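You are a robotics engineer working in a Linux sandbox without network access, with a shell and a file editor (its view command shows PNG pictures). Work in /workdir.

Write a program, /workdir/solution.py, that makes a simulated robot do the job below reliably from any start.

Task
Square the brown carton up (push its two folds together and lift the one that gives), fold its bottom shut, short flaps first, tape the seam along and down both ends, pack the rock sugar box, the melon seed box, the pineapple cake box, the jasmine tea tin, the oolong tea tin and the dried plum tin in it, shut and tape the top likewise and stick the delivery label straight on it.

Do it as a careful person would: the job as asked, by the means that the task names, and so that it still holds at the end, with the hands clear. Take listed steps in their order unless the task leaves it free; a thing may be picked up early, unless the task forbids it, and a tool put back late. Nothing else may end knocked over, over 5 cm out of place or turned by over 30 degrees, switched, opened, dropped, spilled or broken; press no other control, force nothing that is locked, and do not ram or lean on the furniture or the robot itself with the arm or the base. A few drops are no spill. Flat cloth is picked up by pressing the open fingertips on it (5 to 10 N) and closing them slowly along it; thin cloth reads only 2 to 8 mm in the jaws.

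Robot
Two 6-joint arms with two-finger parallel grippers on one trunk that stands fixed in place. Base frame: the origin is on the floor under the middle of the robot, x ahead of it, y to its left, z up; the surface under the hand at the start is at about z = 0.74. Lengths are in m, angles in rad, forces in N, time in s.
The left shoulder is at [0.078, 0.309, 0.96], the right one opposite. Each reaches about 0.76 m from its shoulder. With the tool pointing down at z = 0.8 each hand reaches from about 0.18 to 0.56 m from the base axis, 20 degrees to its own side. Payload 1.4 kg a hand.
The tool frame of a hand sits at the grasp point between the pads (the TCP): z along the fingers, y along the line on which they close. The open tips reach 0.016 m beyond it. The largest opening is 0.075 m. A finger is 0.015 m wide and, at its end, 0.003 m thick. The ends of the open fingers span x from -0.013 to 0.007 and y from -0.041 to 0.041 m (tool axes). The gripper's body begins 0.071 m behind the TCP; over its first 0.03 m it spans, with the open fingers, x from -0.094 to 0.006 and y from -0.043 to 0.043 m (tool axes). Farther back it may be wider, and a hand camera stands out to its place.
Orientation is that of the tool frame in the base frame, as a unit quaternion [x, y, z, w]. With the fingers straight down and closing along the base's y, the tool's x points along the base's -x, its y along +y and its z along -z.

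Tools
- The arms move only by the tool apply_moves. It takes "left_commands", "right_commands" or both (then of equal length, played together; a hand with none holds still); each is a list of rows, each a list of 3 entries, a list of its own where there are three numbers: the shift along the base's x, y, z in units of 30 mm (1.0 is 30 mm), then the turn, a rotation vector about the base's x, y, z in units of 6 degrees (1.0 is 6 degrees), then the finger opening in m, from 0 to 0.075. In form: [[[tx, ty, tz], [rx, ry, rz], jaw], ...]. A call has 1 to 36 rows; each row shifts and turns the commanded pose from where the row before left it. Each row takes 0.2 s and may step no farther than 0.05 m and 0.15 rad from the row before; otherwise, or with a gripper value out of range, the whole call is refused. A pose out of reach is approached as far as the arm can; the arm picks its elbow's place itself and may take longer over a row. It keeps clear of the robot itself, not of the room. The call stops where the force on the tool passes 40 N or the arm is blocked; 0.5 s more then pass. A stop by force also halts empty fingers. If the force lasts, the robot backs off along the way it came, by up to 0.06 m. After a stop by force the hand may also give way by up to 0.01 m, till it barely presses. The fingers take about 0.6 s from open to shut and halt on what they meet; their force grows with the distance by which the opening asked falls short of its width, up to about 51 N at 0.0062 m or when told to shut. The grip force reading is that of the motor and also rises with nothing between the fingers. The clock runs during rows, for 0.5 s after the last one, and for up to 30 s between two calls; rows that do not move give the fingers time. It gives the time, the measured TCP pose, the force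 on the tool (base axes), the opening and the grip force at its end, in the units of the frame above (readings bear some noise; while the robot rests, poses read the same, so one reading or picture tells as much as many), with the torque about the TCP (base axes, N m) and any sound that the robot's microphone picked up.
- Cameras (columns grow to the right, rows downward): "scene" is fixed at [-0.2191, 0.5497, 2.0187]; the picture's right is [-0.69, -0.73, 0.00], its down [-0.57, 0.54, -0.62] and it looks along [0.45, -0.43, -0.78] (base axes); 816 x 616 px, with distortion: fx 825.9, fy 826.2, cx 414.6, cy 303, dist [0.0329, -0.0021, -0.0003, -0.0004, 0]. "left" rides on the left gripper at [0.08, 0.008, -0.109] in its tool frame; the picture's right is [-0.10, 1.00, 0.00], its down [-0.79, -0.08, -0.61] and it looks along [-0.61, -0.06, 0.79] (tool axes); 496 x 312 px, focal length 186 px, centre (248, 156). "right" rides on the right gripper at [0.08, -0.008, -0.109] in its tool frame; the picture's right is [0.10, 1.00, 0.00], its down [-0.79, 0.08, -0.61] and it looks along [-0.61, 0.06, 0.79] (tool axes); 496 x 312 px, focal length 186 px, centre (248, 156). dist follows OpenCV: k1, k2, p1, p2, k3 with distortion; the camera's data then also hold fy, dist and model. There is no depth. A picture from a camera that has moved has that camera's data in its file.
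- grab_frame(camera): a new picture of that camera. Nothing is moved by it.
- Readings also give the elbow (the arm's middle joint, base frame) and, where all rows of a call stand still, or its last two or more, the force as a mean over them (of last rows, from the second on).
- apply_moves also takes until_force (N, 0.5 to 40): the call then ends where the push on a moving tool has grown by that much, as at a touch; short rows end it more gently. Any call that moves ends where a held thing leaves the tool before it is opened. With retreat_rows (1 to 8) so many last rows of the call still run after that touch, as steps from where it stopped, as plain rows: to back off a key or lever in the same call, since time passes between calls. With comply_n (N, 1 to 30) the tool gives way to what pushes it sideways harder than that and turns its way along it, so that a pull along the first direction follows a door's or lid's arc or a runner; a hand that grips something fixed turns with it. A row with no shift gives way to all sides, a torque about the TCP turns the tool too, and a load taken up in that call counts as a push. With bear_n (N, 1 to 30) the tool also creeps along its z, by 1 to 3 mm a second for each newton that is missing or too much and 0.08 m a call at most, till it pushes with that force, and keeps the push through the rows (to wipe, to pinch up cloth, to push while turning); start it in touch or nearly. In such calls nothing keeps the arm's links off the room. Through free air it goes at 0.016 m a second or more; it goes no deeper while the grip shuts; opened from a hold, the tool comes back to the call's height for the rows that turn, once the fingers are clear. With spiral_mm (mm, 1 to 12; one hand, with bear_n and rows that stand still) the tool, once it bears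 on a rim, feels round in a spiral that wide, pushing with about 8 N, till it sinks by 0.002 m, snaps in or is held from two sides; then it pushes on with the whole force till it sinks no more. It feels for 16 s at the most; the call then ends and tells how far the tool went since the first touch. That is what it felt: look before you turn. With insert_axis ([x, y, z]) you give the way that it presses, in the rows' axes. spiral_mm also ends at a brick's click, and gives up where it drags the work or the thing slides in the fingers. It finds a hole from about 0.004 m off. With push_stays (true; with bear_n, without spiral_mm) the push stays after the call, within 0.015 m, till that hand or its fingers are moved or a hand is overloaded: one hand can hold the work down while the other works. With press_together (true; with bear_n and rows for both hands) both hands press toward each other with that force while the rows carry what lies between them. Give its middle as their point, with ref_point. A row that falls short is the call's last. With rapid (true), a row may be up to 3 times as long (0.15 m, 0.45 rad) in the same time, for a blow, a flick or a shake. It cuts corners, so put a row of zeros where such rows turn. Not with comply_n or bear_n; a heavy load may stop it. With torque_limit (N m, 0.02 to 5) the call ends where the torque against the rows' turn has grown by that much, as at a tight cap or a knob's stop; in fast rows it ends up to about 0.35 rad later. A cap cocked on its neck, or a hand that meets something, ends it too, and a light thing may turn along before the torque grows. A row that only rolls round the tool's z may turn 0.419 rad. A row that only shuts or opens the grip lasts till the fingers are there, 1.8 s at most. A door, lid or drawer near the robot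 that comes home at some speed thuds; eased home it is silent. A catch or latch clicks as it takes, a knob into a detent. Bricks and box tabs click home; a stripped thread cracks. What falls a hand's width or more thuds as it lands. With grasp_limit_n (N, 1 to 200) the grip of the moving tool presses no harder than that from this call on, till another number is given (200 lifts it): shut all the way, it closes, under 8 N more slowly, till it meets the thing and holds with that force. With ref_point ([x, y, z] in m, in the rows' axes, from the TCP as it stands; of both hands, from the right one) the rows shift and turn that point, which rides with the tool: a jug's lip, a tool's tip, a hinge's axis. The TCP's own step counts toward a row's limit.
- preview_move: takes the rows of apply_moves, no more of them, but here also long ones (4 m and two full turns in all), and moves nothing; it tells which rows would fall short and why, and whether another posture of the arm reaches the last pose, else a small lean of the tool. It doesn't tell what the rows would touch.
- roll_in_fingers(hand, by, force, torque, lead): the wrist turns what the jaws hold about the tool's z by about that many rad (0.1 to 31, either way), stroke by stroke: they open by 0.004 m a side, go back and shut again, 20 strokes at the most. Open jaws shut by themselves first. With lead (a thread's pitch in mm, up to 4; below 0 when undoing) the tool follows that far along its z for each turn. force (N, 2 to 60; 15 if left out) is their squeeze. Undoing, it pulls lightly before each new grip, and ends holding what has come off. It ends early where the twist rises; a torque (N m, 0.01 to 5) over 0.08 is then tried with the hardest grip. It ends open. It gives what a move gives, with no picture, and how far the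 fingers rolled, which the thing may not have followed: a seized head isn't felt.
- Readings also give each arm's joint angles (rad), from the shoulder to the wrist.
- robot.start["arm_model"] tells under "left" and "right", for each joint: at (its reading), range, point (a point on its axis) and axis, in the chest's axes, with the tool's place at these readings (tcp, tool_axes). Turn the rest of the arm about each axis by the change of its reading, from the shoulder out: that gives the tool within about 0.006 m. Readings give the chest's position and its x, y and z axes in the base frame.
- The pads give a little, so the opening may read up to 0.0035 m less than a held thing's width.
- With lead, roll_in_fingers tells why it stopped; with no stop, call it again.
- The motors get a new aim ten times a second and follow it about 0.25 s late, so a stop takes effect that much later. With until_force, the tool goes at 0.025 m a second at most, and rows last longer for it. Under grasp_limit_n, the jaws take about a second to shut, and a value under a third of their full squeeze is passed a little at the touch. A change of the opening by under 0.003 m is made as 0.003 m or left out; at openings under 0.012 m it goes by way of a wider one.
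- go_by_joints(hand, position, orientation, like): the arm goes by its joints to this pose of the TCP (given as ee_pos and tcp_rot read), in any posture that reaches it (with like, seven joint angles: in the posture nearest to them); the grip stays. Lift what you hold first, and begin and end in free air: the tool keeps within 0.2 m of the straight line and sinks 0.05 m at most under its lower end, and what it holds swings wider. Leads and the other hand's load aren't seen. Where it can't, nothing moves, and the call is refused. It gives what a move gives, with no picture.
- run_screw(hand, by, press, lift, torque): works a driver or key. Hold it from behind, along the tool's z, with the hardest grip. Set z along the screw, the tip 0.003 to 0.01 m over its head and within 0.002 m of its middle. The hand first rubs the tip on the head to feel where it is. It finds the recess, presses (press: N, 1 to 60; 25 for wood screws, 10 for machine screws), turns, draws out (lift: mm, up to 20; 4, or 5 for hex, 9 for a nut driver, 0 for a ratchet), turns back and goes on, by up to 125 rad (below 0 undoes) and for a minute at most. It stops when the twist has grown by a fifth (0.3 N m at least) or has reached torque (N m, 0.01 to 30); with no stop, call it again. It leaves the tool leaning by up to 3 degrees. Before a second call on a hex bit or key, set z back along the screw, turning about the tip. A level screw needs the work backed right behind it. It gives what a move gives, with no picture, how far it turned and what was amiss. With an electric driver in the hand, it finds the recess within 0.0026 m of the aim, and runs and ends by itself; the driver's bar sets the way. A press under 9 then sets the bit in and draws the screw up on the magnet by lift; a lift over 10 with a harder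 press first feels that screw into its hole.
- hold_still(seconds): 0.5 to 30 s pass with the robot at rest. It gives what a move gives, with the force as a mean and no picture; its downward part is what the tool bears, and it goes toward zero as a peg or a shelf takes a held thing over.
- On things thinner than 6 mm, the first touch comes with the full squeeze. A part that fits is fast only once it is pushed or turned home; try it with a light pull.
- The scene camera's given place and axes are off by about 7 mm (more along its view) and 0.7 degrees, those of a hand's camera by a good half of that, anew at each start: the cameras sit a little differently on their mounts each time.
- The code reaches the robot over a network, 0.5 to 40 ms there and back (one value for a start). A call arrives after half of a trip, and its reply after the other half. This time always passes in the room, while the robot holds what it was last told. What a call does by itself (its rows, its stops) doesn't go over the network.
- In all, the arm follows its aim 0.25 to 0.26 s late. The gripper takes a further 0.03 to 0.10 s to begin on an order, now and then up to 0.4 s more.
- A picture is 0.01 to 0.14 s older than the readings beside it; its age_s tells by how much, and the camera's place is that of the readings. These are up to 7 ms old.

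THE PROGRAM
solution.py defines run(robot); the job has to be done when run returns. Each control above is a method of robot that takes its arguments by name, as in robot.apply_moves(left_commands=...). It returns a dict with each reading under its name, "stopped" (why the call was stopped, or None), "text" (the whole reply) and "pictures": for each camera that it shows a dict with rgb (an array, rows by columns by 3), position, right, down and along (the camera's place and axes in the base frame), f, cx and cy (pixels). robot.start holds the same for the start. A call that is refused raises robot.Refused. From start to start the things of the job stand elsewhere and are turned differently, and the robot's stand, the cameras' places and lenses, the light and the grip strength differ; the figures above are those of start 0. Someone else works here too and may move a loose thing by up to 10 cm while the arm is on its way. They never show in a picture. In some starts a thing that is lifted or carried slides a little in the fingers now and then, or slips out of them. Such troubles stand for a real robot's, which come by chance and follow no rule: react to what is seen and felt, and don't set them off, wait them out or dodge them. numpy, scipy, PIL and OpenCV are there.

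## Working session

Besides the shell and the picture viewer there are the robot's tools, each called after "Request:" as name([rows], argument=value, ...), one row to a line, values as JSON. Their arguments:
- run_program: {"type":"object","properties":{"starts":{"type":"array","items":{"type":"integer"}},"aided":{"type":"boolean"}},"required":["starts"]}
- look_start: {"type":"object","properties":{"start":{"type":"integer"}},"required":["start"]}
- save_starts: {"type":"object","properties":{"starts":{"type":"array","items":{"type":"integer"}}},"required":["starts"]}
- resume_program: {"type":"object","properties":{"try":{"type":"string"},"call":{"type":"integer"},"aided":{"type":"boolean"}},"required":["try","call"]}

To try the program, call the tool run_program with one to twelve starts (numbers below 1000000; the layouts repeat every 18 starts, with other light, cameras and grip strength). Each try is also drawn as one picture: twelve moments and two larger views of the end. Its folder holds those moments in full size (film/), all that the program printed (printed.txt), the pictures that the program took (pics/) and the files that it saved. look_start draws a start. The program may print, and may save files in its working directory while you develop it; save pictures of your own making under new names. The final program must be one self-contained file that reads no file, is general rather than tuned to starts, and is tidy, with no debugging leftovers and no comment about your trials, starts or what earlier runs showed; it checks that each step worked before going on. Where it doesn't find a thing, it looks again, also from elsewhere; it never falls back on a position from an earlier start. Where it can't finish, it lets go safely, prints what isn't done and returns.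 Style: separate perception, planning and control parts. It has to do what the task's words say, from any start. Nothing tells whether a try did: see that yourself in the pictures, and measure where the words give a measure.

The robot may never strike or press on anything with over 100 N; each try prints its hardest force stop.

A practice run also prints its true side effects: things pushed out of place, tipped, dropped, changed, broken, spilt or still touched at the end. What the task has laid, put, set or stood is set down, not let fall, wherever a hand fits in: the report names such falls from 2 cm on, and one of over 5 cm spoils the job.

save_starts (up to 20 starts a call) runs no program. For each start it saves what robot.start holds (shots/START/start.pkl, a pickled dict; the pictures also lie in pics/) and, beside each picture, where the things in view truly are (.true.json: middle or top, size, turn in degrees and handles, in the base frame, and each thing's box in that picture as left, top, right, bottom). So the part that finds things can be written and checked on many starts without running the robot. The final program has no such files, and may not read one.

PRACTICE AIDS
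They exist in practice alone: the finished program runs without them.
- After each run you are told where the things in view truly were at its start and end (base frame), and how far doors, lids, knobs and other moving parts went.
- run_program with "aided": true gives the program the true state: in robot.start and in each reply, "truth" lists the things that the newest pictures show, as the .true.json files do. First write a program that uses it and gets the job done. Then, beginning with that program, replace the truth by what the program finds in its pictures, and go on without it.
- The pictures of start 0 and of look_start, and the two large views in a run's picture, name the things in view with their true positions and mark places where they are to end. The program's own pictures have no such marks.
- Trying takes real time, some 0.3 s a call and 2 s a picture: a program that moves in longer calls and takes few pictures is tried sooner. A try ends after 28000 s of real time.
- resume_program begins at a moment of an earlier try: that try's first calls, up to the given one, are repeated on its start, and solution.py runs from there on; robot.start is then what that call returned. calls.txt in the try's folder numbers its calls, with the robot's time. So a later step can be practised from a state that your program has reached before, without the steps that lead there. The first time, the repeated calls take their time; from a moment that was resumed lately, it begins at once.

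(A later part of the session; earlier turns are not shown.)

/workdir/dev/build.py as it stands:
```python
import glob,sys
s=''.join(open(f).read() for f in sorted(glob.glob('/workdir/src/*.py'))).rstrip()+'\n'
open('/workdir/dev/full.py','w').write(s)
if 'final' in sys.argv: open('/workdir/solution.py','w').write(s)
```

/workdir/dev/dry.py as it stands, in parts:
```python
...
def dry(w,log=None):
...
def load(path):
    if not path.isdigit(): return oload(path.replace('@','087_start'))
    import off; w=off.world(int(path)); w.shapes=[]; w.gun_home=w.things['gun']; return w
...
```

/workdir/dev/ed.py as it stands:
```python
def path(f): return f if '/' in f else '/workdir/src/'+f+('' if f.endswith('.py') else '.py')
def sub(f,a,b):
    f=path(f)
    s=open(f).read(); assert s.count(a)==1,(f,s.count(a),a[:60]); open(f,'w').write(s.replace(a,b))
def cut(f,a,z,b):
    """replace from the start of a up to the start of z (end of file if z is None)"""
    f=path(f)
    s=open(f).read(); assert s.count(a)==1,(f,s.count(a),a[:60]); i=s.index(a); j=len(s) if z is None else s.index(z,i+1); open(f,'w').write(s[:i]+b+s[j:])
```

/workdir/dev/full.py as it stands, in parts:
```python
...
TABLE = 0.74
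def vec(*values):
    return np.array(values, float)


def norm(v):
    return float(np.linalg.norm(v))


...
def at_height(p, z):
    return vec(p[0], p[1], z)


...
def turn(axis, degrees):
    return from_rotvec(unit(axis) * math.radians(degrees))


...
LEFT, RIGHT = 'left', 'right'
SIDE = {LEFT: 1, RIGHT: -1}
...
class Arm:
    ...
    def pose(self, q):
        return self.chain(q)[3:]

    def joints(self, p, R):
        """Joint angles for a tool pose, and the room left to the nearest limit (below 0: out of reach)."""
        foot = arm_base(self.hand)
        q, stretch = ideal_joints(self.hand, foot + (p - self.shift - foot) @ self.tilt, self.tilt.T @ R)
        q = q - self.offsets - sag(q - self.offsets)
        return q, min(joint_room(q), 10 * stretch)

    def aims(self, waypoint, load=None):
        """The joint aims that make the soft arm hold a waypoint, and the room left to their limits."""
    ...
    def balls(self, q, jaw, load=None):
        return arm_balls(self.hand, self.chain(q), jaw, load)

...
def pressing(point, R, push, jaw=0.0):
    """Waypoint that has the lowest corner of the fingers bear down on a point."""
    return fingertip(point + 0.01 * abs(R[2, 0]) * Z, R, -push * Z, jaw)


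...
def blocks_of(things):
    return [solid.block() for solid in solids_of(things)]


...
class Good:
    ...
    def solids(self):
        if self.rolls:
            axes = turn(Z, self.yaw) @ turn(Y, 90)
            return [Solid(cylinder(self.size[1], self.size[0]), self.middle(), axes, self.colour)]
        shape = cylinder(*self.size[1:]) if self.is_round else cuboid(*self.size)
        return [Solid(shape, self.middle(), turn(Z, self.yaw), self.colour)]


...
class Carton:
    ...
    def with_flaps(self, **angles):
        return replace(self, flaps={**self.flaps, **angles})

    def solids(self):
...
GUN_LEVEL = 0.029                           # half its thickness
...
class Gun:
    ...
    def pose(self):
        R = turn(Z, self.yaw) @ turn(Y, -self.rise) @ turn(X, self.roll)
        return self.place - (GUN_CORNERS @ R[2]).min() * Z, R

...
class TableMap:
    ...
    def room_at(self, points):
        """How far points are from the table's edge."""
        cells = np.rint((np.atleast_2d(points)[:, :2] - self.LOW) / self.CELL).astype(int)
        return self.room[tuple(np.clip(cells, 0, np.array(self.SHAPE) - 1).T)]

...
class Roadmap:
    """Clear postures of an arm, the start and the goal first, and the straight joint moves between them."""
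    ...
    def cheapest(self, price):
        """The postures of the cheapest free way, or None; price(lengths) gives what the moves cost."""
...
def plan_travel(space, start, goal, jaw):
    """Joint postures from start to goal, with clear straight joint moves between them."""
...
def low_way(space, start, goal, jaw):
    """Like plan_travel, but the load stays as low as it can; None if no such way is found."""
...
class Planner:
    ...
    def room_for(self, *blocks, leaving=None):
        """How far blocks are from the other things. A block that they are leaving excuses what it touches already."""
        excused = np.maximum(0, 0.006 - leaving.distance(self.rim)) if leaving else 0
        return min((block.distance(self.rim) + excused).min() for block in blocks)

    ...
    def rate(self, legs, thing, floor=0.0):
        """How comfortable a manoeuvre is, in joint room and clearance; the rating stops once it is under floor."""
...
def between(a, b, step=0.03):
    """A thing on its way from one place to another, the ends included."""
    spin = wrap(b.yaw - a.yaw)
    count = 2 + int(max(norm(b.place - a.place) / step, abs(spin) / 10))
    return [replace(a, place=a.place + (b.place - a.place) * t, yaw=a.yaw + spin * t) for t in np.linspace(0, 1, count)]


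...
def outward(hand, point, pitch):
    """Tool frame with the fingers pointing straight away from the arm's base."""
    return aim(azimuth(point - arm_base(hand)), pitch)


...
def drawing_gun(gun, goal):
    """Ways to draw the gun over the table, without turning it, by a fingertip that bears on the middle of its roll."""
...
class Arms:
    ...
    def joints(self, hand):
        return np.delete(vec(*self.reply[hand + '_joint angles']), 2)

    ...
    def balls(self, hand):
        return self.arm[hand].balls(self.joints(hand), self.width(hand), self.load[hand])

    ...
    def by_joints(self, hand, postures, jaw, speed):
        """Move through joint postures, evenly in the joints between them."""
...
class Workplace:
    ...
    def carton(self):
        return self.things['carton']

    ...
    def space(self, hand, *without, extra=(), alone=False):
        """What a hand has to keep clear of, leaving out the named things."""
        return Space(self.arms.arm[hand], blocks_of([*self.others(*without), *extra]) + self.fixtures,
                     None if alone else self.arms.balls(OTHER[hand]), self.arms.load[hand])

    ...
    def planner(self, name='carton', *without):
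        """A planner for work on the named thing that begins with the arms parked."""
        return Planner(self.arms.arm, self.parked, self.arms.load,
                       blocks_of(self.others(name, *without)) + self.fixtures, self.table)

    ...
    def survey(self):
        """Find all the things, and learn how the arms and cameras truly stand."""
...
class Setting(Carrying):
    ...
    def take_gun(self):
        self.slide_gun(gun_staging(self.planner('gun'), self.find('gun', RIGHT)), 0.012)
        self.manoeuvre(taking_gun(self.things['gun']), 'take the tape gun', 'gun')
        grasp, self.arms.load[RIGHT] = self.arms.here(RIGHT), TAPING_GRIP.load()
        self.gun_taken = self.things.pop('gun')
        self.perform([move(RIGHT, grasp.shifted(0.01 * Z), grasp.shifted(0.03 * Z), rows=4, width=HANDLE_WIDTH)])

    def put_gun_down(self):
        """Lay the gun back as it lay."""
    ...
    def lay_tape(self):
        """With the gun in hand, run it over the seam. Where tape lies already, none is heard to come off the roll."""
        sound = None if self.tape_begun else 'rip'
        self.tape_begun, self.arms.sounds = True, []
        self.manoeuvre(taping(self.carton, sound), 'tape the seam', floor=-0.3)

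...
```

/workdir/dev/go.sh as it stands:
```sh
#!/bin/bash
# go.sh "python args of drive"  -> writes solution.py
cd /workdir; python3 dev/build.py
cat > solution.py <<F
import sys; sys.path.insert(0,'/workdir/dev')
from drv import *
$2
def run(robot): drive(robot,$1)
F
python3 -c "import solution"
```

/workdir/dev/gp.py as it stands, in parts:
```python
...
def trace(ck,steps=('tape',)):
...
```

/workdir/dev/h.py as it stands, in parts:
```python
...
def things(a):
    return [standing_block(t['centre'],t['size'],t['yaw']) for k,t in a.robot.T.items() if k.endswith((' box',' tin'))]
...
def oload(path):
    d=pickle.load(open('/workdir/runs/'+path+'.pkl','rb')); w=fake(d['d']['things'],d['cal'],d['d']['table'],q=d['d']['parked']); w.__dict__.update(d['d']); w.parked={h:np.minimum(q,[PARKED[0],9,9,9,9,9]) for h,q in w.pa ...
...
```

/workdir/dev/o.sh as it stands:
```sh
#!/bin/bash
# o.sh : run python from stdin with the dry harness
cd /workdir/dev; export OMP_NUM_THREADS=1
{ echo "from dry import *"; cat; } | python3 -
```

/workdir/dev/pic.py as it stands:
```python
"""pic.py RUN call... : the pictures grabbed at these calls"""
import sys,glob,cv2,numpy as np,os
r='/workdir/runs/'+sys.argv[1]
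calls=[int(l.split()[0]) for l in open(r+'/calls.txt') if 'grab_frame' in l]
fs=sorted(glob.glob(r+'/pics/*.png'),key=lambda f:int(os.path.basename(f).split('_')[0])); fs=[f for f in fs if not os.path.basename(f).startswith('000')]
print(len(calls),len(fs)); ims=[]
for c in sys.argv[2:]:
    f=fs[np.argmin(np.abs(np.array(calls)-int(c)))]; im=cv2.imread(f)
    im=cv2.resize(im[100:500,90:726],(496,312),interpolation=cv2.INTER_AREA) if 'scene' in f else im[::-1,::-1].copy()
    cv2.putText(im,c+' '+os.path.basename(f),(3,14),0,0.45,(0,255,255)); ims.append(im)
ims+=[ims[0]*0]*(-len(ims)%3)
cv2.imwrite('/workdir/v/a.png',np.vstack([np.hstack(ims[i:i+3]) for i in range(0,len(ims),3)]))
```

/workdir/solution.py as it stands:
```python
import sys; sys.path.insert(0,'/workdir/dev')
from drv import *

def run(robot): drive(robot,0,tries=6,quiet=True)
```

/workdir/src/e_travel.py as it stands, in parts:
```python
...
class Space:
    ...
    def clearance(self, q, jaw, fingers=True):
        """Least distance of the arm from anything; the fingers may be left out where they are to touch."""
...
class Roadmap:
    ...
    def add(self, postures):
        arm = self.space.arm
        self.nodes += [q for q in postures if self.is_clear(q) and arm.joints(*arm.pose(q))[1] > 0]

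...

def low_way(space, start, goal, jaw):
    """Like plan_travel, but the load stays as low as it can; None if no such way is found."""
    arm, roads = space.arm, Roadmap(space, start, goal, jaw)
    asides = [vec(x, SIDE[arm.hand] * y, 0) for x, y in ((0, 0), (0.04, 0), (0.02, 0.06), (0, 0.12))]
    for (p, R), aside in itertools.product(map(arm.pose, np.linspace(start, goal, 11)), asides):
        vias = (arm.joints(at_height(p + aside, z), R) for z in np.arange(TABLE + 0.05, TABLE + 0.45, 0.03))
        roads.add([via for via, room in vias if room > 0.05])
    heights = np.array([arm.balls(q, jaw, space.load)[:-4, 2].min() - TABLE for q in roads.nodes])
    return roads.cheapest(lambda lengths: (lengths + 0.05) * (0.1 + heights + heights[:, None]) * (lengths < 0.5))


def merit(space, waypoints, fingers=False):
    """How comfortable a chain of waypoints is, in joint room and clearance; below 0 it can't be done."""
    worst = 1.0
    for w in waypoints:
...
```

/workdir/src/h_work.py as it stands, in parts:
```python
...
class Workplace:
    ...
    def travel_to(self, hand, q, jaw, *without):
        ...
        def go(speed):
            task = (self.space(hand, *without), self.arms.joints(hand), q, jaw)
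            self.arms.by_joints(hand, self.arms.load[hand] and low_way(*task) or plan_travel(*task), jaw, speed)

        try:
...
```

```bash
cd /workdir; sed -n '/^7 fold/,$p' runs/138_start151/log.txt | cut -c1-200 | tail -32; python3 dev/pic.py 138_start151 733 745 748 751 831 833; timeout 400 dev/o.sh <<'E' 2>&1 | tail
w=oload('138_start151/trouble'); g=w.things['gun']; print(g, w.gun_home, w.gun_fell); print(w.carton.place,w.carton.yaw)
print({k:v for k,v in w.arms.robot.T.items() if 'gun' in k} if hasattr(w.arms.robot,'T') else None)
E
```

```text
   3 [ 510 -129  792] y-46 t90 sh90 B 90 90 90 90 T 91 87 43 44 l e[ 5 -3  9] F[ 5 -7  0] r e[-4  1  2] F[-1  4  0]
   saw [ 398 -230  793] y-46 sh90 92 88 42 42 | true [ 510 -129  792] y-46 t90 sh90 B 90 90 90 90 T 91 87 43 44
   3 [ 510 -129  792] y-46 t90 sh90 B 90 90 90 90 T 91 87 43 44 r e[ 0 -1  0] F[0 0 0]
   4 [ 510 -129  792] y-46 t90 sh90 B 90 90 90 90 T 91 90 90 90 l e[-3  5 -4] F[ -1   0 -10]
   5 [ 510 -129  792] y-46 t90 sh90 B 90 90 90 90 T 91 90 90 90 l e[-3  4 -4] F[  0  -1 -12] r e[-5  2 -6] F[ 0  1 -2]
   7 [ 510 -129  792] y-46 t90 sh90 B 90 90 90 90 T 91 90 90 90 r e[-2  0 -5] F[-1  1 -6]
   10 [ 510 -129  792] y-46 t90 sh90 B 90 90 90 90 T 91 90 90 90 r e[-1 -3 -5] F[ 0 -1 -5]
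   14 [ 510 -129  792] y-46 t90 sh90 B 90 90 90 90 T 91 90 90 90 l e[-4 10 -6] F[ -1   2 -13] r e[ 1 -2 -2] F[ 4 -4 -2]
   at leg 0 of 3 [ 510 -129  792] y-46 t90 sh90 B 90 90 90 90 T 91 90 90 90 [ 29.  30. 373.] 0.0
Trying again: stopped in row 8 (right hand): the held thing left the tool.
   recover at call 729 [ 510 -129  792] y-46 t90 sh90 B 90 90 90 90 T 91 90 90 90
   saw [ 398 -229  793] y-47 sh91 90 90 90 90 | true [ 510 -129  792] y-46 t90 sh90 B 90 90 90 90 T 91 90 90 90
Trying again: no way to move the tape gun.
   recover at call 752 [ 510 -129  792] y-46 t90 sh90 B 90 90 90 90 T 91 90 90 90
   saw [ 398 -228  793] y-46 sh91 90 90 90 90 | true [ 510 -129  792] y-46 t90 sh90 B 90 90 90 90 T 91 90 90 90
8 tape call 769 cpu 354 [ 510 -129  792] y-46 t90 sh90 B 90 90 90 90 T 91 90 90 90
Trying again: no way to move the tape gun.
   recover at call 773 [ 510 -129  792] y-46 t90 sh90 B 90 90 90 90 T 91 90 90 90
   saw [ 398 -229  793] y-46 sh91 90 90 90 90 | true [ 510 -129  792] y-46 t90 sh90 B 90 90 90 90 T 91 90 90 90
Trying again: no way to move the tape gun.
   recover at call 785 [ 510 -129  792] y-46 t90 sh90 B 90 90 90 90 T 91 90 90 90
   saw [ 398 -229  793] y-46 sh91 90 90 90 90 | true [ 510 -129  792] y-46 t90 sh90 B 90 90 90 90 T 91 90 90 90
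Trying again: no way to move the tape gun.
   recover at call 797 [ 510 -129  792] y-46 t90 sh90 B 90 90 90 90 T 91 90 90 90
   saw [ 397 -228  793] y-46 sh91 90 90 90 90 | true [ 510 -129  792] y-46 t90 sh90 B 90 90 90 90 T 91 90 90 90
Trying again: no way to move the tape gun.
   recover at call 809 [ 510 -129  792] y-46 t90 sh90 B 90 90 90 90 T 91 90 90 90
   saw [ 398 -229  793] y-46 sh91 90 90 90 90 | true [ 510 -129  792] y-46 t90 sh90 B 90 90 90 90 T 91 90 90 90
Trying again: no way to move the tape gun.
   recover at call 821 [ 510 -129  792] y-46 t90 sh90 B 90 90 90 90 T 91 90 90 90
   saw [ 398 -228  793] y-46 sh91 90 90 90 90 | true [ 510 -129  792] y-46 t90 sh90 B 90 90 90 90 T 91 90 90 90
TROUBLE in 9 no way to move the tape gun | by_roll:2231 < gun_toward:2233 < slide_gun:3284 < put_gun_home:3306 call 833
167 167
Gun(place=array([ 0.647, -0.717,  0.74 ]), yaw=np.float64(103.07655500281453), roll=0, rise=0) Gun(place=array([ 0.437, -0.619,  0.74 ]), yaw=np.float64(30.529792152623404), roll=0.0, rise=0.0) False
[ 0.452 -0.175  0.74 ] -46.43075189816715
None
```

View /workdir/v/a.png

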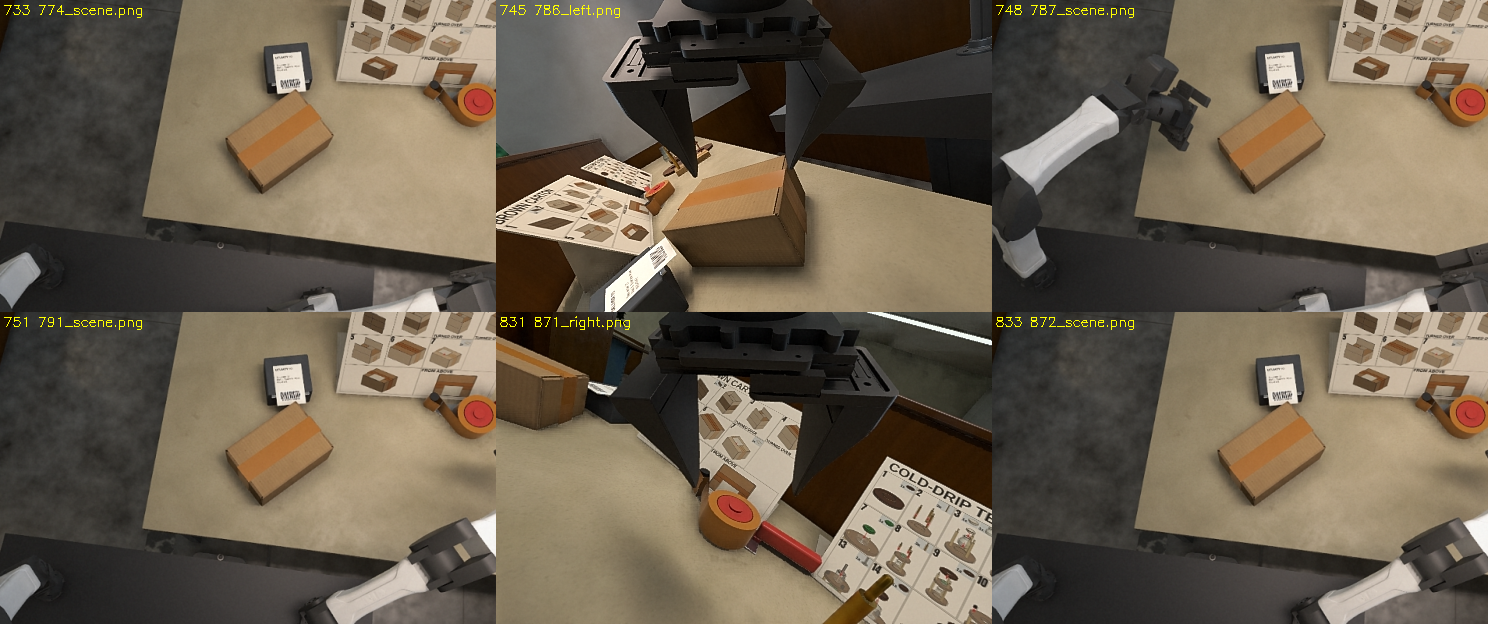

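```bash
cd /workdir; cat dev/gp.py; sed -n 1,60p dev/dry.py; grep -n "GRIPPING_PITCH =" src/*.py; grep -n "^def pressing" -B1 -A12 src/*.py | head -40; grep -n "^def outward" -A6 src/*.py
```

```text
from dry import *
def trace(ck,steps=('tape',)):
    w=dry(oload(ck)); a=w.arms; bj=a.by_joints
    def by(h,qs,jaw,sp):
        if a.load[h] is not None and a.load[h].weight>3:
            out=[]; rows=0
            for u,v in zip(qs,qs[1:]):
                n=max(1,int(np.abs(v-u).max()/0.25))
                for t in np.linspace(0,1,n+1)[bool(out):]:
                    q=u+(v-u)*t; b=a.arm[h].balls(q,0,a.load[h])[BOTH_FINGERS+len(PALM_BALLS):-13]; p,R=a.arm[h].pose(q)
                    G=R@TAPING_GRIP.R.T; m=b[:6,:3].mean(0)
                    out.append(f'{m[0]*100:.0f},{m[1]*100:.0f} h{((b[:,2]-b[:,3]).min()-TABLE)*100:.0f} t{np.degrees(np.arccos(G[2,2])):.0f}')
                out[-1]+=' |'
            print('  ',*out,sep='  ')
        bj(h,qs,jaw,sp)
    a.by_joints=by
    for s in steps: getattr(w,s)()
    print(ck,w.carton.place.round(2),round(w.carton.yaw),'gun',w.things['gun'].place.round(2),round(w.things['gun'].yaw),'home',w.gun_home.place.round(2),round(w.gun_home.yaw))
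    return w
if __name__=='__main__':
    for c in sys.argv[1:]: trace(c)
"""run steps offline with perfect arms and eyes"""
from drv import *
def dry(w,log=None):
    a=w.arms; w.ratings=[]
    def put(h,q,jaw):
        p,M=ideal_pose(h,q); a.reply.update({h+'_ee_pos':p,h+'_tcp_rot':Rotation.from_matrix(M).as_quat(),h+'_joint angles':np.insert(q,2,0),h+'_width':jaw}); a.command[h]=(p,M,jaw)
    def follow(speed=0,rows=0,**chains):
        for h,c in chains.items():
            for x in c: a._command_for(h,x)
            put(h,a.arm[h].joints(c[-1].p,c[-1].R)[0],c[-1].jaw)
    a.follow=follow; a.by_joints=lambda h,qs,jaw,sp:put(h,qs[-1],jaw); a.settle=a.wait=lambda *x:None; a.heard=lambda s:True
    perform=w.perform
    w.perform=lambda legs,*n:perform([replace(l,width=None) for l in legs],*n); w.attempt=lambda f,*x,**k:f(*x)
    def take(c):
        w.ratings.append(c.hand[0]+' '+c.good.name.split()[0]+'>'*c.packs); a.load[c.hand]=held(c.good,c.taking[1]); a.go(c.hand,replace(c.taking[0],jaw=0)); return (0,1)
    w.take=take
    def inspect(*g,**k): w.park(); return w.things['carton']
    w.inspect=inspect; w.find=lambda n,*x,**k:w.things[n]; w.refresh=lambda:None
    w.lies_flat=lambda:False; w.is_taped=lambda:True; w.is_there=lambda g:g.name!='label'; w.see_label=lambda:label_on(w.carton,-1); w.eyes.look=lambda c:None; full.colour_share=lambda *a:0
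    m=w.manoeuvre
    def man(options,what,name='carton',floor=0.0):
        options=list(options); c=w.things[name]; r=w.planner(name).choose(options,c)[1]; w.ratings.append(f'{what}@{c.place[0]:.2f},{c.place[1]:.2f},{c.yaw:.0f}={r:.1f}'.replace('the ','').replace('0.','.')); m(options,what,name,floor)
    def grip(h,jaw,limit=None): put(h,a.joints(h),jaw); return jaw
    a.grip=grip; a.limit_grip=lambda *x:None
    w.manoeuvre=man
    return w
ALL='square_up stand_up fold_short_flaps tape turn_over pack fold_short_flaps tape put_gun_home stick_label'.split()
def load(path):
    if not path.isdigit(): return oload(path.replace('@','087_start'))
    import off; w=off.world(int(path)); w.shapes=[]; w.gun_home=w.things['gun']; return w
def play(path,steps,quiet=False):
    w=dry(load(path)); t0=time.process_time()
    try:
        for s in steps or ALL: n,*x=s.split(); t1=time.process_time(); getattr(w,n)(*x); w.ratings+=[f'{n} {time.process_time()-t1:.0f}s =0']*(time.process_time()-t1>25)
    except Trouble as e: pickle.dump((w.things,w.packed,w.arms.load),open('/tmp/dry_'+path.split('/')[0].split('start')[-1]+'.pkl','wb')); w.ratings.append(f'TROUBLE {e} in {s} '+' < '.join(f.name for f in traceback.extract_tb(e.__traceback__)[:1:-1] if 'full' in f.filename))
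    low=lambda r:'TROUBLE' in r or '=' in r and float(r.split('=')[1])<0.25
    print(path,'; '.join(r for r in w.ratings if not quiet or low(r)),f'| n {len(w.ratings)} cpu {time.process_time()-t0:.0f}',flush=True); return w
def one(s): play(str(s),[],True)
if __name__=='__main__':
    if sys.argv[1]=='all':
        import multiprocessing; multiprocessing.Pool(2).map(one,[int(x) for x in sys.argv[2:]] or range(18),1)
    else: play(sys.argv[1],sys.argv[2:])
src/b_arm.py:10:GRIPPING_PITCH = 54                         # from here on the fingers press with their rubber ends
src/b_arm.py-204-
src/b_arm.py:205:def pressing(point, R, push, jaw=0.0):
src/b_arm.py-206-    """Waypoint that has the lowest corner of the fingers bear down on a point."""
src/b_arm.py-207-    return fingertip(point + 0.01 * abs(R[2, 0]) * Z, R, -push * Z, jaw)
src/b_arm.py-208-
src/b_arm.py-209-
src/f1_carton.py:48:def outward(hand, point, pitch):
src/f1_carton.py-49-    """Tool frame with the fingers pointing straight away from the arm's base."""
src/f1_carton.py-50-    return aim(azimuth(point - arm_base(hand)), pitch)
src/f1_carton.py-51-
src/f1_carton.py-52-
src/f1_carton.py-53-def sliding(carton, goal):
src/f1_carton.py-54-    """Ways to slide the carton, flat or nearly so, to a goal, with a fingertip bearing on each half."""
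```

```bash
cd /workdir; timeout 500 dev/o.sh <<'E' 2>&1 | tail -20
import gp
lw=full.low_way
def spy(space,*a):
    r=lw(space,*a); print('  low_way', None if r is None else len(r)); return r
full.low_way=spy
w=gp.trace('138_start151/7')
E
```

```text
  low_way None
    47,-59 h3 t0  48,-61 h9 t8 |  54,-53 h15 t29  58,-45 h20 t51  60,-37 h25 t71  62,-29 h30 t90  62,-20 h36 t105  58,-11 h46 t115 |  68,-10 h26 t103  69,-10 h5 t90 |
  low_way 14
    35,12 h5 t90  35,12 h12 t90 |  37,6 h18 t90 |  42,-5 h13 t83 |  47,-11 h10 t76 |  51,-18 h4 t68 |  53,-25 h3 t60 |  55,-19 h9 t60 |  53,-20 h12 t51 |  54,-27 h15 t41 |  53,-34 h12 t31 |  53,-42 h5 t21 |  51,-50 h4 t11 |  47,-59 h3 t0 |
138_start151/7 [0.5  0.03 0.74] -32 gun [ 0.44 -0.62  0.74] 30 home [ 0.44 -0.62  0.74] 31
```

```bash
cd /workdir; cat > dev/gq.py <<'E'
from dry import *
import glob
def heights(w,qs):
    a=w.arms; out=[]
    for u,v in zip(qs,qs[1:]):
        for q in np.linspace(u,v,max(2,int(np.abs(v-u).max()/0.1)),endpoint=False):
            b=a.arm[RIGHT].balls(q,0,a.load[RIGHT])[BOTH_FINGERS+len(PALM_BALLS):-13]; out.append(((b[:,2]-b[:,3]).min()-TABLE)*100)
    return f'max {max(out):.0f} mean {np.mean(out):.0f} n{len(out)}'
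def tasks(run,k):
    """the two travels of the gun, with the carton where it was taped"""
    w=dry(oload(f'{run}/{k}')); before=oload(f'{run}/{k-1}'); w.things['gun']=before.things['gun']; w.gun_fell=False
    w.things['carton']=w.carton.with_flaps(near=46,far=46); got=[]
    tt=w.travel_to
    def travel_to(hand,q,jaw,*without):
        if w.arms.load[hand]: got.append((w.space(hand,*without),w.arms.joints(hand),q,jaw))
        w.arms.by_joints(hand,[q],jaw,0)
    w.travel_to=travel_to
    w.take_gun(); w.lay_tape(); w.put_gun_down(); w.arms.load[RIGHT]=TAPING_GRIP.load()
    return w,got
def one(x):
    run,k=x
    try: w,got=tasks(run,k)
    except Exception as e: return f'{run} {k} {e}'
    s=f'{run} {k} {w.carton.place[:2].round(2)} {w.carton.yaw:.0f} '
    for t in got:
        t0=time.process_time(); r=full.low_way(*t); s+=f"| {'ok  ' if r else 'NONE'} {heights(w,r or plan_travel(*t))} {time.process_time()-t0:.0f}s "
    return s
if __name__=='__main__':
    import multiprocessing
    jobs=[(d.split('/')[-1],k) for r in sys.argv[1:] for d in sorted(glob.glob(f'/workdir/runs/{r}*')) for k in (4,8)]
    for s in multiprocessing.Pool(4).imap(one,jobs): print(s,flush=True)
E
nproc; cd dev; OMP_NUM_THREADS=1 timeout 560 python3 gq.py 138_start 2>&1 | tail -30
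```

```text
2
138_start145 4 [ 0.44 -0.14] -44 | ok   max 9 mean 5 n20 0s | ok   max 25 mean 18 n30 0s 
138_start145 8 [ 0.47 -0.14] -45 | ok   max 6 mean 5 n22 0s | ok   max 18 mean 13 n25 0s 
138_start146 4 [ 0.43 -0.13] -45 | ok   max 9 mean 5 n20 0s | NONE max 36 mean 24 n31 1s 
138_start146 8 [ 0.45 -0.13] -50 | ok   max 6 mean 4 n19 0s | ok   max 18 mean 11 n28 0s 
138_start147 4 [ 0.44 -0.13] -44 | ok   max 9 mean 5 n19 0s | NONE max 35 mean 24 n31 1s 
138_start147 8 [ 0.45 -0.14] -50 | ok   max 6 mean 5 n21 0s | ok   max 19 mean 12 n31 0s 
138_start148 4 [ 0.44 -0.14] -46 | ok   max 10 mean 5 n19 0s | NONE max 37 mean 25 n32 1s 
138_start148 8 [ 0.45 -0.15] -50 | ok   max 7 mean 5 n21 0s | ok   max 19 mean 12 n31 0s 
138_start149 4 [ 0.43 -0.13] -47 | ok   max 9 mean 5 n20 0s | NONE max 38 mean 25 n33 1s 
138_start149 8 [ 0.45 -0.13] -49 | ok   max 6 mean 5 n22 0s | ok   max 19 mean 13 n27 0s 
138_start150 4 [ 0.44 -0.13] -46 | ok   max 9 mean 5 n19 0s | ok   max 25 mean 17 n32 0s 
138_start150 8 [ 0.45 -0.14] -51 | ok   max 6 mean 5 n19 0s | ok   max 19 mean 12 n31 0s 
138_start151 4 [ 0.42 -0.13] -45 | ok   max 10 mean 5 n20 0s | ok   max 25 mean 17 n30 0s 
138_start151 8 [ 0.45 -0.18] -46 | NONE max 16 mean 11 n26 0s | NONE max 34 mean 19 n31 1s 
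138_start152 4 [ 0.44 -0.13] -45 | ok   max 9 mean 5 n22 0s | ok   max 25 mean 17 n30 0s 
138_start152 8 [ 0.47 -0.13] -46 | ok   max 18 mean 9 n21 0s | ok   max 19 mean 12 n31 0s 
138_start153 4 [ 0.43 -0.14] -45 | ok   max 9 mean 5 n20 0s | ok   max 25 mean 18 n30 0s 
138_start153 8 [ 0.45 -0.15] -50 | ok   max 6 mean 4 n20 0s | ok   max 18 mean 11 n29 0s 
138_start154 4 [ 0.42 -0.14] -45 | ok   max 16 mean 10 n21 0s | ok   max 25 mean 17 n33 1s 
138_start154 8 [ 0.43 -0.18] -54 | ok   max 16 mean 10 n21 1s | ok   max 18 mean 13 n27 1s 
138_start155 4 [ 0.42 -0.16] -46 | ok   max 9 mean 5 n18 0s | ok   max 24 mean 17 n31 0s 
138_start155 8 [ 0.45 -0.18] -49 | ok   max 11 mean 6 n20 0s | NONE max 27 mean 16 n33 1s 
138_start156 4 [ 0.43 -0.14] -45 | ok   max 15 mean 7 n19 0s | ok   max 25 mean 19 n31 0s 
138_start156 8 [ 0.45 -0.14] -50 | ok   max 12 mean 6 n22 0s | ok   max 16 mean 13 n27 0s 
```

```bash
cd /workdir/dev; cat > /tmp/t1.py <<'E'
import sys; sys.path.insert(0,'/workdir/dev')
from gq import *
def lw(space,start,goal,jaw,n=11,asides=((0, 0), (0.04, 0), (0.02, 0.06), (0, 0.12)),L=0.5,extra=False):
    arm, roads = space.arm, Roadmap(space, start, goal, jaw)
    asides = [vec(x, SIDE[arm.hand] * y, 0) for x, y in asides]
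    for (p, R), aside in itertools.product(map(arm.pose, np.linspace(start, goal, n)), asides):
        vias = (arm.joints(at_height(p + aside, z), R) for z in np.arange(TABLE + 0.05, TABLE + 0.45, 0.03))
        roads.add([via for via, room in vias if room > 0.05])
    if extra:
        way=plan_travel(space,start,goal,jaw)
        roads.add([q for a,b in zip(way,way[1:]) for q in np.linspace(a,b,int(norm(b-a)/0.25)+2)])
    heights = np.array([arm.balls(q, jaw, space.load)[:-4, 2].min() - TABLE for q in roads.nodes])
    r=roads.cheapest(lambda lengths: (lengths + 0.05) * (0.1 + heights + heights[:, None]) * (lengths < L))
    return r,len(roads.nodes),len(roads.checked)
for run,k in (('138_start146',4),('138_start149',4),('138_start151',8),('138_start155',8),('138_start145',4)):
    w,got=tasks(run,k)
    for t in got:
        if full.low_way(*t) and run[-3:]!='145': continue
        s=f'{run} {k} '
        for kw in ({},dict(L=0.9),dict(L=9),dict(n=21),dict(extra=True),dict(extra=True,L=0.9),dict(asides=((0,0),(0.04,0),(-0.04,0),(0.02,0.06),(0,0.12),(0,-0.05)))):
            r,n,c=lw(*t,**kw); s+=f"| {heights(w,r) if r else 'NONE'} {n}/{c} "
        print(s,flush=True)
E
OMP_NUM_THREADS=1 timeout 560 python3 /tmp/t1.py
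```

```text
138_start146 4 | NONE 76/22 | NONE 76/62 | NONE 76/846 | max 24 mean 17 n34 144/46 | max 35 mean 24 n24 101/48 | max 30 mean 19 n29 101/40 | max 25 mean 19 n28 143/28 
138_start149 4 | NONE 66/0 | NONE 66/18 | NONE 66/866 | NONE 123/0 | max 36 mean 25 n29 90/24 | max 32 mean 21 n28 90/64 | max 25 mean 18 n27 127/32 
138_start151 8 | NONE 101/0 | NONE 101/58 | NONE 101/978 | max 18 mean 10 n19 201/50 | max 15 mean 9 n23 117/18 | max 15 mean 7 n21 117/28 | NONE 223/0 
138_start151 8 | NONE 157/6 | max 16 mean 12 n26 157/74 | NONE 157/856 | NONE 300/6 | max 19 mean 13 n29 182/44 | max 16 mean 12 n26 182/92 | max 16 mean 12 n28 269/52 
138_start155 8 | NONE 238/6 | max 16 mean 12 n30 238/122 | NONE 238/852 | NONE 451/6 | max 23 mean 14 n30 262/30 | max 21 mean 13 n24 262/30 | max 16 mean 13 n28 372/42 
138_start145 4 | max 9 mean 5 n20 190/18 | max 9 mean 5 n19 190/14 | max 10 mean 6 n20 190/40 | max 9 mean 4 n20 356/14 | max 9 mean 5 n20 207/18 | max 9 mean 5 n19 207/14 | max 9 mean 5 n20 296/18 
138_start145 4 | max 25 mean 18 n30 118/36 | max 24 mean 17 n32 118/104 | NONE 118/848 | max 22 mean 19 n28 221/66 | max 31 mean 20 n26 143/22 | max 28 mean 19 n27 143/50 | max 24 mean 19 n25 195/54 
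```

```bash
cd /workdir/dev; python3 - <<'E'
from ed import *
cut('e_travel.py','def low_way(space, start, goal, jaw):',"(lengths < 0.5))\n",'@@@') if 0 else None
s=open('/workdir/src/e_travel.py').read()
i=s.index('def low_way'); j=s.index("(lengths < 0.5))\n")+len("(lengths < 0.5))\n")
s=s[:i]+'''def low_way(space, start, goal, jaw):
    """Like plan_travel, but the load stays as low as it can. Longer moves are tried only where short ones don't do."""
    arm, roads = space.arm, Roadmap(space, start, goal, jaw)
    for longest, asides in ((0.5, [(0, 0), (0.04, 0), (0.02, 0.06), (0, 0.12)]), (0.9, [(-0.04, 0), (0, -0.05)])):
        for (p, R), (x, y) in itertools.product(map(arm.pose, np.linspace(start, goal, 11)), asides):
            vias = (arm.joints(vec(p[0] + x, p[1] + SIDE[arm.hand] * y, TABLE + up), R)
                    for up in np.arange(0.05, 0.45, 0.03))
            roads.add([via for via, room in vias if room > 0.05])
        heights = np.array([arm.balls(q, jaw, space.load)[:-4, 2].min() - TABLE for q in roads.nodes])
        way = roads.cheapest(lambda lengths: (lengths + 0.05) * (0.1 + heights + heights[:, None]) * (lengths < longest))
        if way:
            return way
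    return plan_travel(space, start, goal, jaw)
'''+s[j:]
open('/workdir/src/e_travel.py','w').write(s)
sub('h_work.py','''            task = (self.space(hand, *without), self.arms.joints(hand), q, jaw)
            self.arms.by_joints(hand, self.arms.load[hand] and low_way(*task) or plan_travel(*task), jaw, speed)
''','''            plan = low_way if self.arms.load[hand] else plan_travel
            self.arms.by_joints(hand, plan(self.space(hand, *without), self.arms.joints(hand), q, jaw), jaw, speed)
''')
E
cd ..; awk 'length>120' src/*.py; python3 dev/build.py; cd dev; sed -i 's/Pool(4)/Pool(2)/' gq.py; OMP_NUM_THREADS=1 timeout 560 python3 gq.py 138_start 134_start 2>&1 | awk '{print $1,$2,$(NF-14),$(NF-13),$(NF-12),$(NF-11),$(NF-10),"/",$(NF-5),$(NF-4),$(NF-3),$(NF-2),$NF}' | paste - - 
```

```text
        way = roads.cheapest(lambda lengths: (lengths + 0.05) * (0.1 + heights + heights[:, None]) * (lengths < longest))
138_start145 4 ok max 9 mean 5 / max 25 mean 18 0s	138_start145 8 ok max 6 mean 5 / max 18 mean 13 0s
138_start146 4 ok max 9 mean 5 / max 23 mean 17 1s	138_start146 8 ok max 6 mean 4 / max 18 mean 11 0s
138_start147 4 ok max 9 mean 5 / max 23 mean 17 1s	138_start147 8 ok max 6 mean 5 / max 19 mean 12 0s
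138_start148 4 ok max 10 mean 5 / max 23 mean 17 1s	138_start148 8 ok max 7 mean 5 / max 19 mean 12 0s
138_start149 4 ok max 9 mean 5 / max 24 mean 19 1s	138_start149 8 ok max 6 mean 5 / max 19 mean 13 0s
138_start150 4 ok max 9 mean 5 / max 25 mean 17 0s	138_start150 8 ok max 6 mean 5 / max 19 mean 12 0s
138_start151 4 ok max 10 mean 5 / max 25 mean 17 0s	138_start151 8 ok max 16 mean 11 / max 16 mean 11 1s
138_start152 4 ok max 9 mean 5 / max 25 mean 17 0s	138_start152 8 ok max 18 mean 9 / max 19 mean 12 0s
138_start153 4 ok max 9 mean 5 / max 25 mean 18 0s	138_start153 8 ok max 6 mean 4 / max 18 mean 11 0s
138_start154 4 ok max 16 mean 10 / max 25 mean 17 1s	138_start154 8 ok max 16 mean 10 / max 18 mean 13 0s
138_start155 4 ok max 9 mean 5 / max 24 mean 17 0s	138_start155 8 ok max 11 mean 6 / max 16 mean 11 1s
138_start156 4 ok max 15 mean 7 / max 25 mean 19 0s	138_start156 8 ok max 12 mean 6 / max 16 mean 13 0s
134_start121 4 ok max 9 mean 5 / max 25 mean 18 0s	134_start121 8 ok max 6 mean 5 / max 18 mean 12 0s
134_start122 4 ok max 7 mean 4 / max 24 mean 17 0s	134_start122 8 ok max 9 mean 5 / max 16 mean 12 1s
134_start123 4 ok max 9 mean 5 / max 25 mean 18 0s	134_start123 8 ok max 6 mean 5 / max 19 mean 12 0s
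134_start124 4 ok max 10 mean 6 / max 25 mean 18 0s	134_start124 8 ok max 19 mean 12 / max 18 mean 12 0s
134_start125 4 ok max 8 mean 5 / max 24 mean 18 0s	134_start125 8 ok max 6 mean 5 / max 18 mean 12 0s
134_start126 4 ok max 9 mean 5 / max 25 mean 17 0s	134_start126 8 ok max 6 mean 5 / max 16 mean 12 1s
134_start127 4 ok max 9 mean 5 / max 25 mean 19 0s	134_start127 8 ok max 6 mean 5 / max 16 mean 12 1s
134_start128 4 ok max 9 mean 5 / max 24 mean 16 1s	134_start128 8 ok max 6 mean 4 / max 19 mean 13 0s
134_start129 4 ok max 9 mean 5 / max 23 mean 18 1s	134_start129 8 ok max 6 mean 5 / max 19 mean 11 0s
134_start130 4 ok max 10 mean 5 / max 24 mean 16 1s	134_start130 8 ok max 7 mean 5 / max 18 mean 11 0s
134_start131 4 ok max 9 mean 5 / max 24 mean 19 1s	134_start131 8 ok max 6 mean 4 / max 19 mean 13 0s
134_start132 4 ok max 9 mean 5 / max 25 mean 18 0s	134_start132 8 ok max 6 mean 5 / max 18 mean 12 0s
```

```bash
cd /workdir/dev; python3 - <<'E'
from ed import *
sub('e_travel.py','''        heights = np.array([arm.balls(q, jaw, space.load)[:-4, 2].min() - TABLE for q in roads.nodes])
        way = roads.cheapest(lambda lengths: (lengths + 0.05) * (0.1 + heights + heights[:, None]) * (lengths < longest))
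''','''        heights = np.array([arm.balls(q, jaw, space.load)[:-4, 2].min() - TABLE for q in roads.nodes])
        toll = 0.1 + heights + heights[:, None]
        way = roads.cheapest(lambda lengths: (lengths + 0.05) * toll * (lengths < longest))
''')
E
cd ..; python3 dev/build.py; grep -n "^def diag" -A22 dev/*.py | head -40; timeout 500 dev/o.sh <<'E' 2>&1 | tail -30
w=dry(oload('138_start151/trouble')); g=w.things['gun']; P=w.planner('gun')
print('room gun',P.room_for(*blocks_of([g])), 'table',P.table.room_at(g.place))
goal=replace(g,place=vec(0.52,-0.56,TABLE))
print([round(P.room_for(*blocks_of([x])),3) for x in between(g,goal)],[P.table.room_at(x.place).round(3) for x in between(g,goal)])
for legs in drawing_gun(g,goal): print(round(P.rate(legs,g,-9),2),end=' ')
print()
pt=g.solids()[0].middle+GUN_LEVEL*Z
for pitch in (54,48,42,36,30):
  for swing in (0,20,-20):
    x=pressing(pt,turn(Z,swing)@outward(RIGHT,pt,pitch),9); sp=w.space(RIGHT,'gun'); a=w.arms.arm[RIGHT]
    print(pitch,swing,round(a.aims(x,None)[1],2),round(sp.clearance(a.joints(x.p,x.R)[0],0),3),end=' | ')
  print()
E
```

```text
dev/h.py:76:def diag(P,legs,carton,lim=0.5):
dev/h.py-77-    balls,cm,work=dict(P.resting),dict(P.resting),blocks_of([carton]); ps={}
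dev/h.py-78-    for i,leg in enumerate(legs):
dev/h.py-79-        later=work if leg.after is None else blocks_of([leg.after]); bad={}
dev/h.py-80-        if leg.swept and P.room_for(*leg.swept)/0.02<lim: print(' leg',i,'swept',round(P.room_for(*leg.swept),3))
dev/h.py-81-        for k,ws in enumerate(zip(*leg.chains.values())):
dev/h.py-82-            for h,w in zip(leg.chains,ws):
dev/h.py-83-                s=Space(P.arms[h],P.blocks+work*(leg.speed==0),balls[OTHER[h]],P.loads[h],work if later is work else ())
dev/h.py-84-                q=s.arm.joints(w.p,w.R)[0]; qa,room=s.arm.aims(w,s.load); b=balls[h]=s.arm.balls(q,w.jaw,s.load); c=s.clearance(q,w.jaw,leg.speed==0)
dev/h.py-85-                if room/0.3<min(lim,bad.get(h+'q',(9,))[0]): bad[h+'q']=(room/0.3,f'#{k} q {np.degrees(q).round()} aim {np.degrees(qa).round()}')
dev/h.py-86-                ps[h]=norm(w.force)>4; cm[h]=s.arm.commanded_balls(w,s.load) if ps[h] or s.load else b
dev/h.py-87-                if any(ps.values()):
dev/h.py-88-                    al=allowed(cm[h],cm[OTHER[h]])/0.012
dev/h.py-89-                    if al<min(lim,bad.get(h+'a',(9,))[0]): bad[h+'a']=(al,f'#{k} allowed; apart {apart(cm[h],cm[OTHER[h]]):.3f}')
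dev/h.py-90-                if c/0.02<min(lim,bad.get(h+'c',(9,))[0]):
dev/h.py-91-                    b=b[:-4]; g=box_distance((b[None,:,:3]-s.middles[:,None])@s.axes,s.halves[:,None],s.rounds)-b[:,3]; m=np.unravel_index(np.abs(g-c).argmin(),g.shape)
dev/h.py-92-                    o=np.linalg.norm(b[:,None,:3]-s.others[:,:3],axis=-1)-b[:,3:]-s.others[:,3]
dev/h.py-93-                    bad[h+'c']=(c/0.02,f'#{k} '+(f'block {m[0]} {s.middles[m[0]].round(2)} ball {m[1]}/{len(b)}' if abs(g[m]-c)<1e-9 else f'other arm {np.unravel_index(o.argmin(),o.shape)}'.replace('np.int64','') if abs(o.min()-c)<1e-9 else f'table/self ball {(b[:,2]-b[:,3]).argmin()}'))
dev/h.py-94-        for k,(v,t) in bad.items(): print(f' leg {i} {k} {v:.2f} {t}')
dev/h.py-95-        work=later
dev/h.py-96-
dev/h.py-97-Arm.tilt=np.eye(3)
dev/h.py-98-
room gun 0.0029342124320843946 table [0.214]
[np.float64(0.003), np.float64(0.014), np.float64(0.023), np.float64(0.041), np.float64(0.054), np.float64(0.066), np.float64(0.079), np.float64(0.098)] [array([0.214], dtype=float32), array([0.239], dtype=float32), array([0.262], dtype=float32), array([0.286], dtype=float32), array([0.306], dtype=float32), array([0.315], dtype=float32), array([0.304], dtype=float32), array([0.286], dtype=float32)]
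-2.83 -3.12 -3.08 -1.65 -2.06 -2.0 
54 0 -0.35 0.042 | 54 20 -0.43 0.048 | 54 -20 -0.42 0.042 | 
48 0 -0.1 0.031 | 48 20 -0.19 0.041 | 48 -20 -0.18 0.035 | 
42 0 0.14 0.033 | 42 20 0.03 0.037 | 42 -20 0.05 0.027 | 
36 0 0.36 0.042 | 36 20 0.23 0.048 | 36 -20 0.25 0.035 | 
30 0 0.55 0.047 | 30 20 0.42 0.047 | 30 -20 0.44 0.042 | 
```

```bash
cd /workdir; head -8 runs/138_start152/log.txt | cut -c1-260; head -8 runs/138_start154/log.txt | cut -c1-260; grep -n "^def table_touches" -A22 src/*.py | cut -d- -f3- ; grep -n "def aims" -B1 -A22 src/b_arm.py; grep -c "at leg 0 of 1.* t0 sh2" runs/1[23][0-9]_start*/log.txt | grep -v ":0"
```

```text
   agreed 10 11 1 scene share 0.87
   agreed 10 11 1 scene share 0.87
   at leg 0 of 1 [ 462 -264  742] y-76 t0 sh2 B 0 -0 0 0 T 0 -1 0 0 [-8. -3.  4.] 0.0
   agreed 10 11 1 scene share 0.87
   touches lllrr [-3.3 -3.1 -3.  -2.  -3.1] -> [-2.8 -2.6 -2.6 -2.  -2.8] 
   before cart(3,3,1) gun(4,7,0) feed(0,5,-0) rock(1,3,1) melo(1,2,0) pine(1,4,0) jasm(2,3,0) oolo(1,4,0) drie(-0,5,0)
0 survey call 67 cpu 36 cart(2,3,1) gun(4,7,0) feed(0,5,-0) rock(1,3,1) melo(1,2,0) pine(1,4,0) jasm(2,3,0) oolo(1,4,0) drie(-0,4,0)
   2 [ 462 -264  742] y-76 t0 sh2 B 0 -0 0 0 T 0 -1 0 0 l e[ 2 -2  5] F[-2  1  0] r e[ 1 -3  2] F[ 0  0 -1]
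   agreed 10 11 1 scene share 0.82
   agreed 10 11 1 scene share 0.82
   at leg 0 of 1 [299 -45 742] y-90 t0 sh2 B 0 -0 0 0 T 0 -0 0 0 [-7.  4.  5.] 0.0
   agreed 10 11 1 scene share 0.82
   touches lrrr [-2.2 -2.1 -3.7 -1.4] -> [-2.2 -2.2 -3.4 -1.4] 
   before cart(-1,0,-0) gun(-4,4,-0) feed(-1,1,-0) rock(-0,3,-0) melo(1,1,1) pine(-1,3,-0) jasm(0,1,0) oolo(0,1,0) drie(1,2,0)
0 survey call 64 cpu 36 cart(-1,0,-0) gun(-4,4,-0) feed(-1,1,-0) rock(-0,3,-0) melo(1,1,1) pine(-1,3,-0) jasm(0,1,0) oolo(0,1,0) drie(1,2,0)
   2 [299 -45 742] y-90 t0 sh2 B 0 -0 0 0 T 0 -0 0 0 l e[-1  0  1] F[ 1  0 -1] r e[1 0 3] F[ 1  1 -1]
src/e_travel.py:223:def table_touches(space, table, targets):
    """Waypoints that have the shut fingers bear on bare table near the targets, each at another slant."""
    hand = space.arm.hand
    spots = [vec(x, y, TABLE) for x in np.arange(0.24, 0.64, 0.025) for y in np.arange(-0.6, 0.4, 0.025)]
    for target, (pitch, lean) in zip(targets, ((50, 0), (75, 30), (75, -30))):
        for spot in sorted(spots, key=lambda spot: norm(spot - target))[:200]:
            touch = pressing(spot, outward(hand, spot, pitch) @ turn(X, SIDE[hand] * lean), 5)
            is_bare = table.room_at(spot)[0] > 0.04 and space.distances(spot[None]).min() > 0.025
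            if is_bare and merit(space, [touch.shifted(up * Z) for up in (0.018, 0.06)], True) > 0.8:
                yield touch
                break


def varied_viewpoints(space, targets):
    """A posture for each target, as unlike each other as can be."""
    chosen = []
    for target in targets:
        options = list(viewpoints(space, target, (0.28, 0.36, 0.45), (15, 35, 55, 75, 95), (-90, -45, 0, 45, 90)))
        if options:
            def novelty(q):
                far = norm(space.arm.pose(q)[0] - target)
                return min([norm((q - other) * vec(2, 1, 1, 1, 1, 0.7)) for other in chosen] + [2.0]) - 4 * far
            chosen.append(max(options, key=novelty))
147-
148:    def aims(self, waypoint, load=None):
149-        """The joint aims that make the soft arm hold a waypoint, and the room left to their limits."""
150-        q, room = self.joints(waypoint.p, waypoint.R)
151-        pushes = [(waypoint.force, waypoint.p if waypoint.point is None else waypoint.point)]
152-        if load is not None:
153-            pushes.append((load.weight * Z, waypoint.p + waypoint.R @ load.centre))
154-        elif not waypoint.force.any() and not waypoint.torque.any():
155-            return q, room
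156-        places, axes = self.chain(q)[:2]
157-        moments = sum(np.cross(point - places, force) for force, point in pushes) + waypoint.torque
158-        q = q + (axes * moments).sum(axis=1) / STIFFNESS
159-        return q, min(room, joint_room(q))
160-
161-    def lead(self, waypoint):
162-        """How far the command has to lie beyond a waypoint for its force."""
163-        return norm(self.pose(self.aims(waypoint)[0])[0] - waypoint.p)
164-
165-    def balls(self, q, jaw, load=None):
166-        return arm_balls(self.hand, self.chain(q), jaw, load)
167-
168-    def commanded_balls(self, waypoint, load=None):
169-        """The arm as the robot reckons it when it is told to hold a waypoint."""
170-        return arm_balls(self.hand, ideal_chain(self.hand, self.aims(waypoint, load)[0]), waypoint.jaw)
runs/138_start152/log.txt:1
runs/138_start154/log.txt:1
```

```bash
cd /workdir; cat > dev/xk.py <<'E'
from drv import *
def surv(w,a):
    call=a._call
    def cl(method,**k):
        r=call(method,**k)
        if a.robot.n>38 and method=='apply_moves':
            h=RIGHT if 'right_commands' in k else LEFT
            print(a.robot.n,h[0],len(k[h+'_commands']),np.round(a.pose(h)[0],3),np.degrees(a.joints(h)).round(),np.round(r[h+'_ft_force']),r['stopped'] or '')
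        return r
    a._call=cl
    w.survey(); a._call=call
E
dev/go.sh "[surv],verbose=0" "from xk import *"
```

```text
(no output)
```

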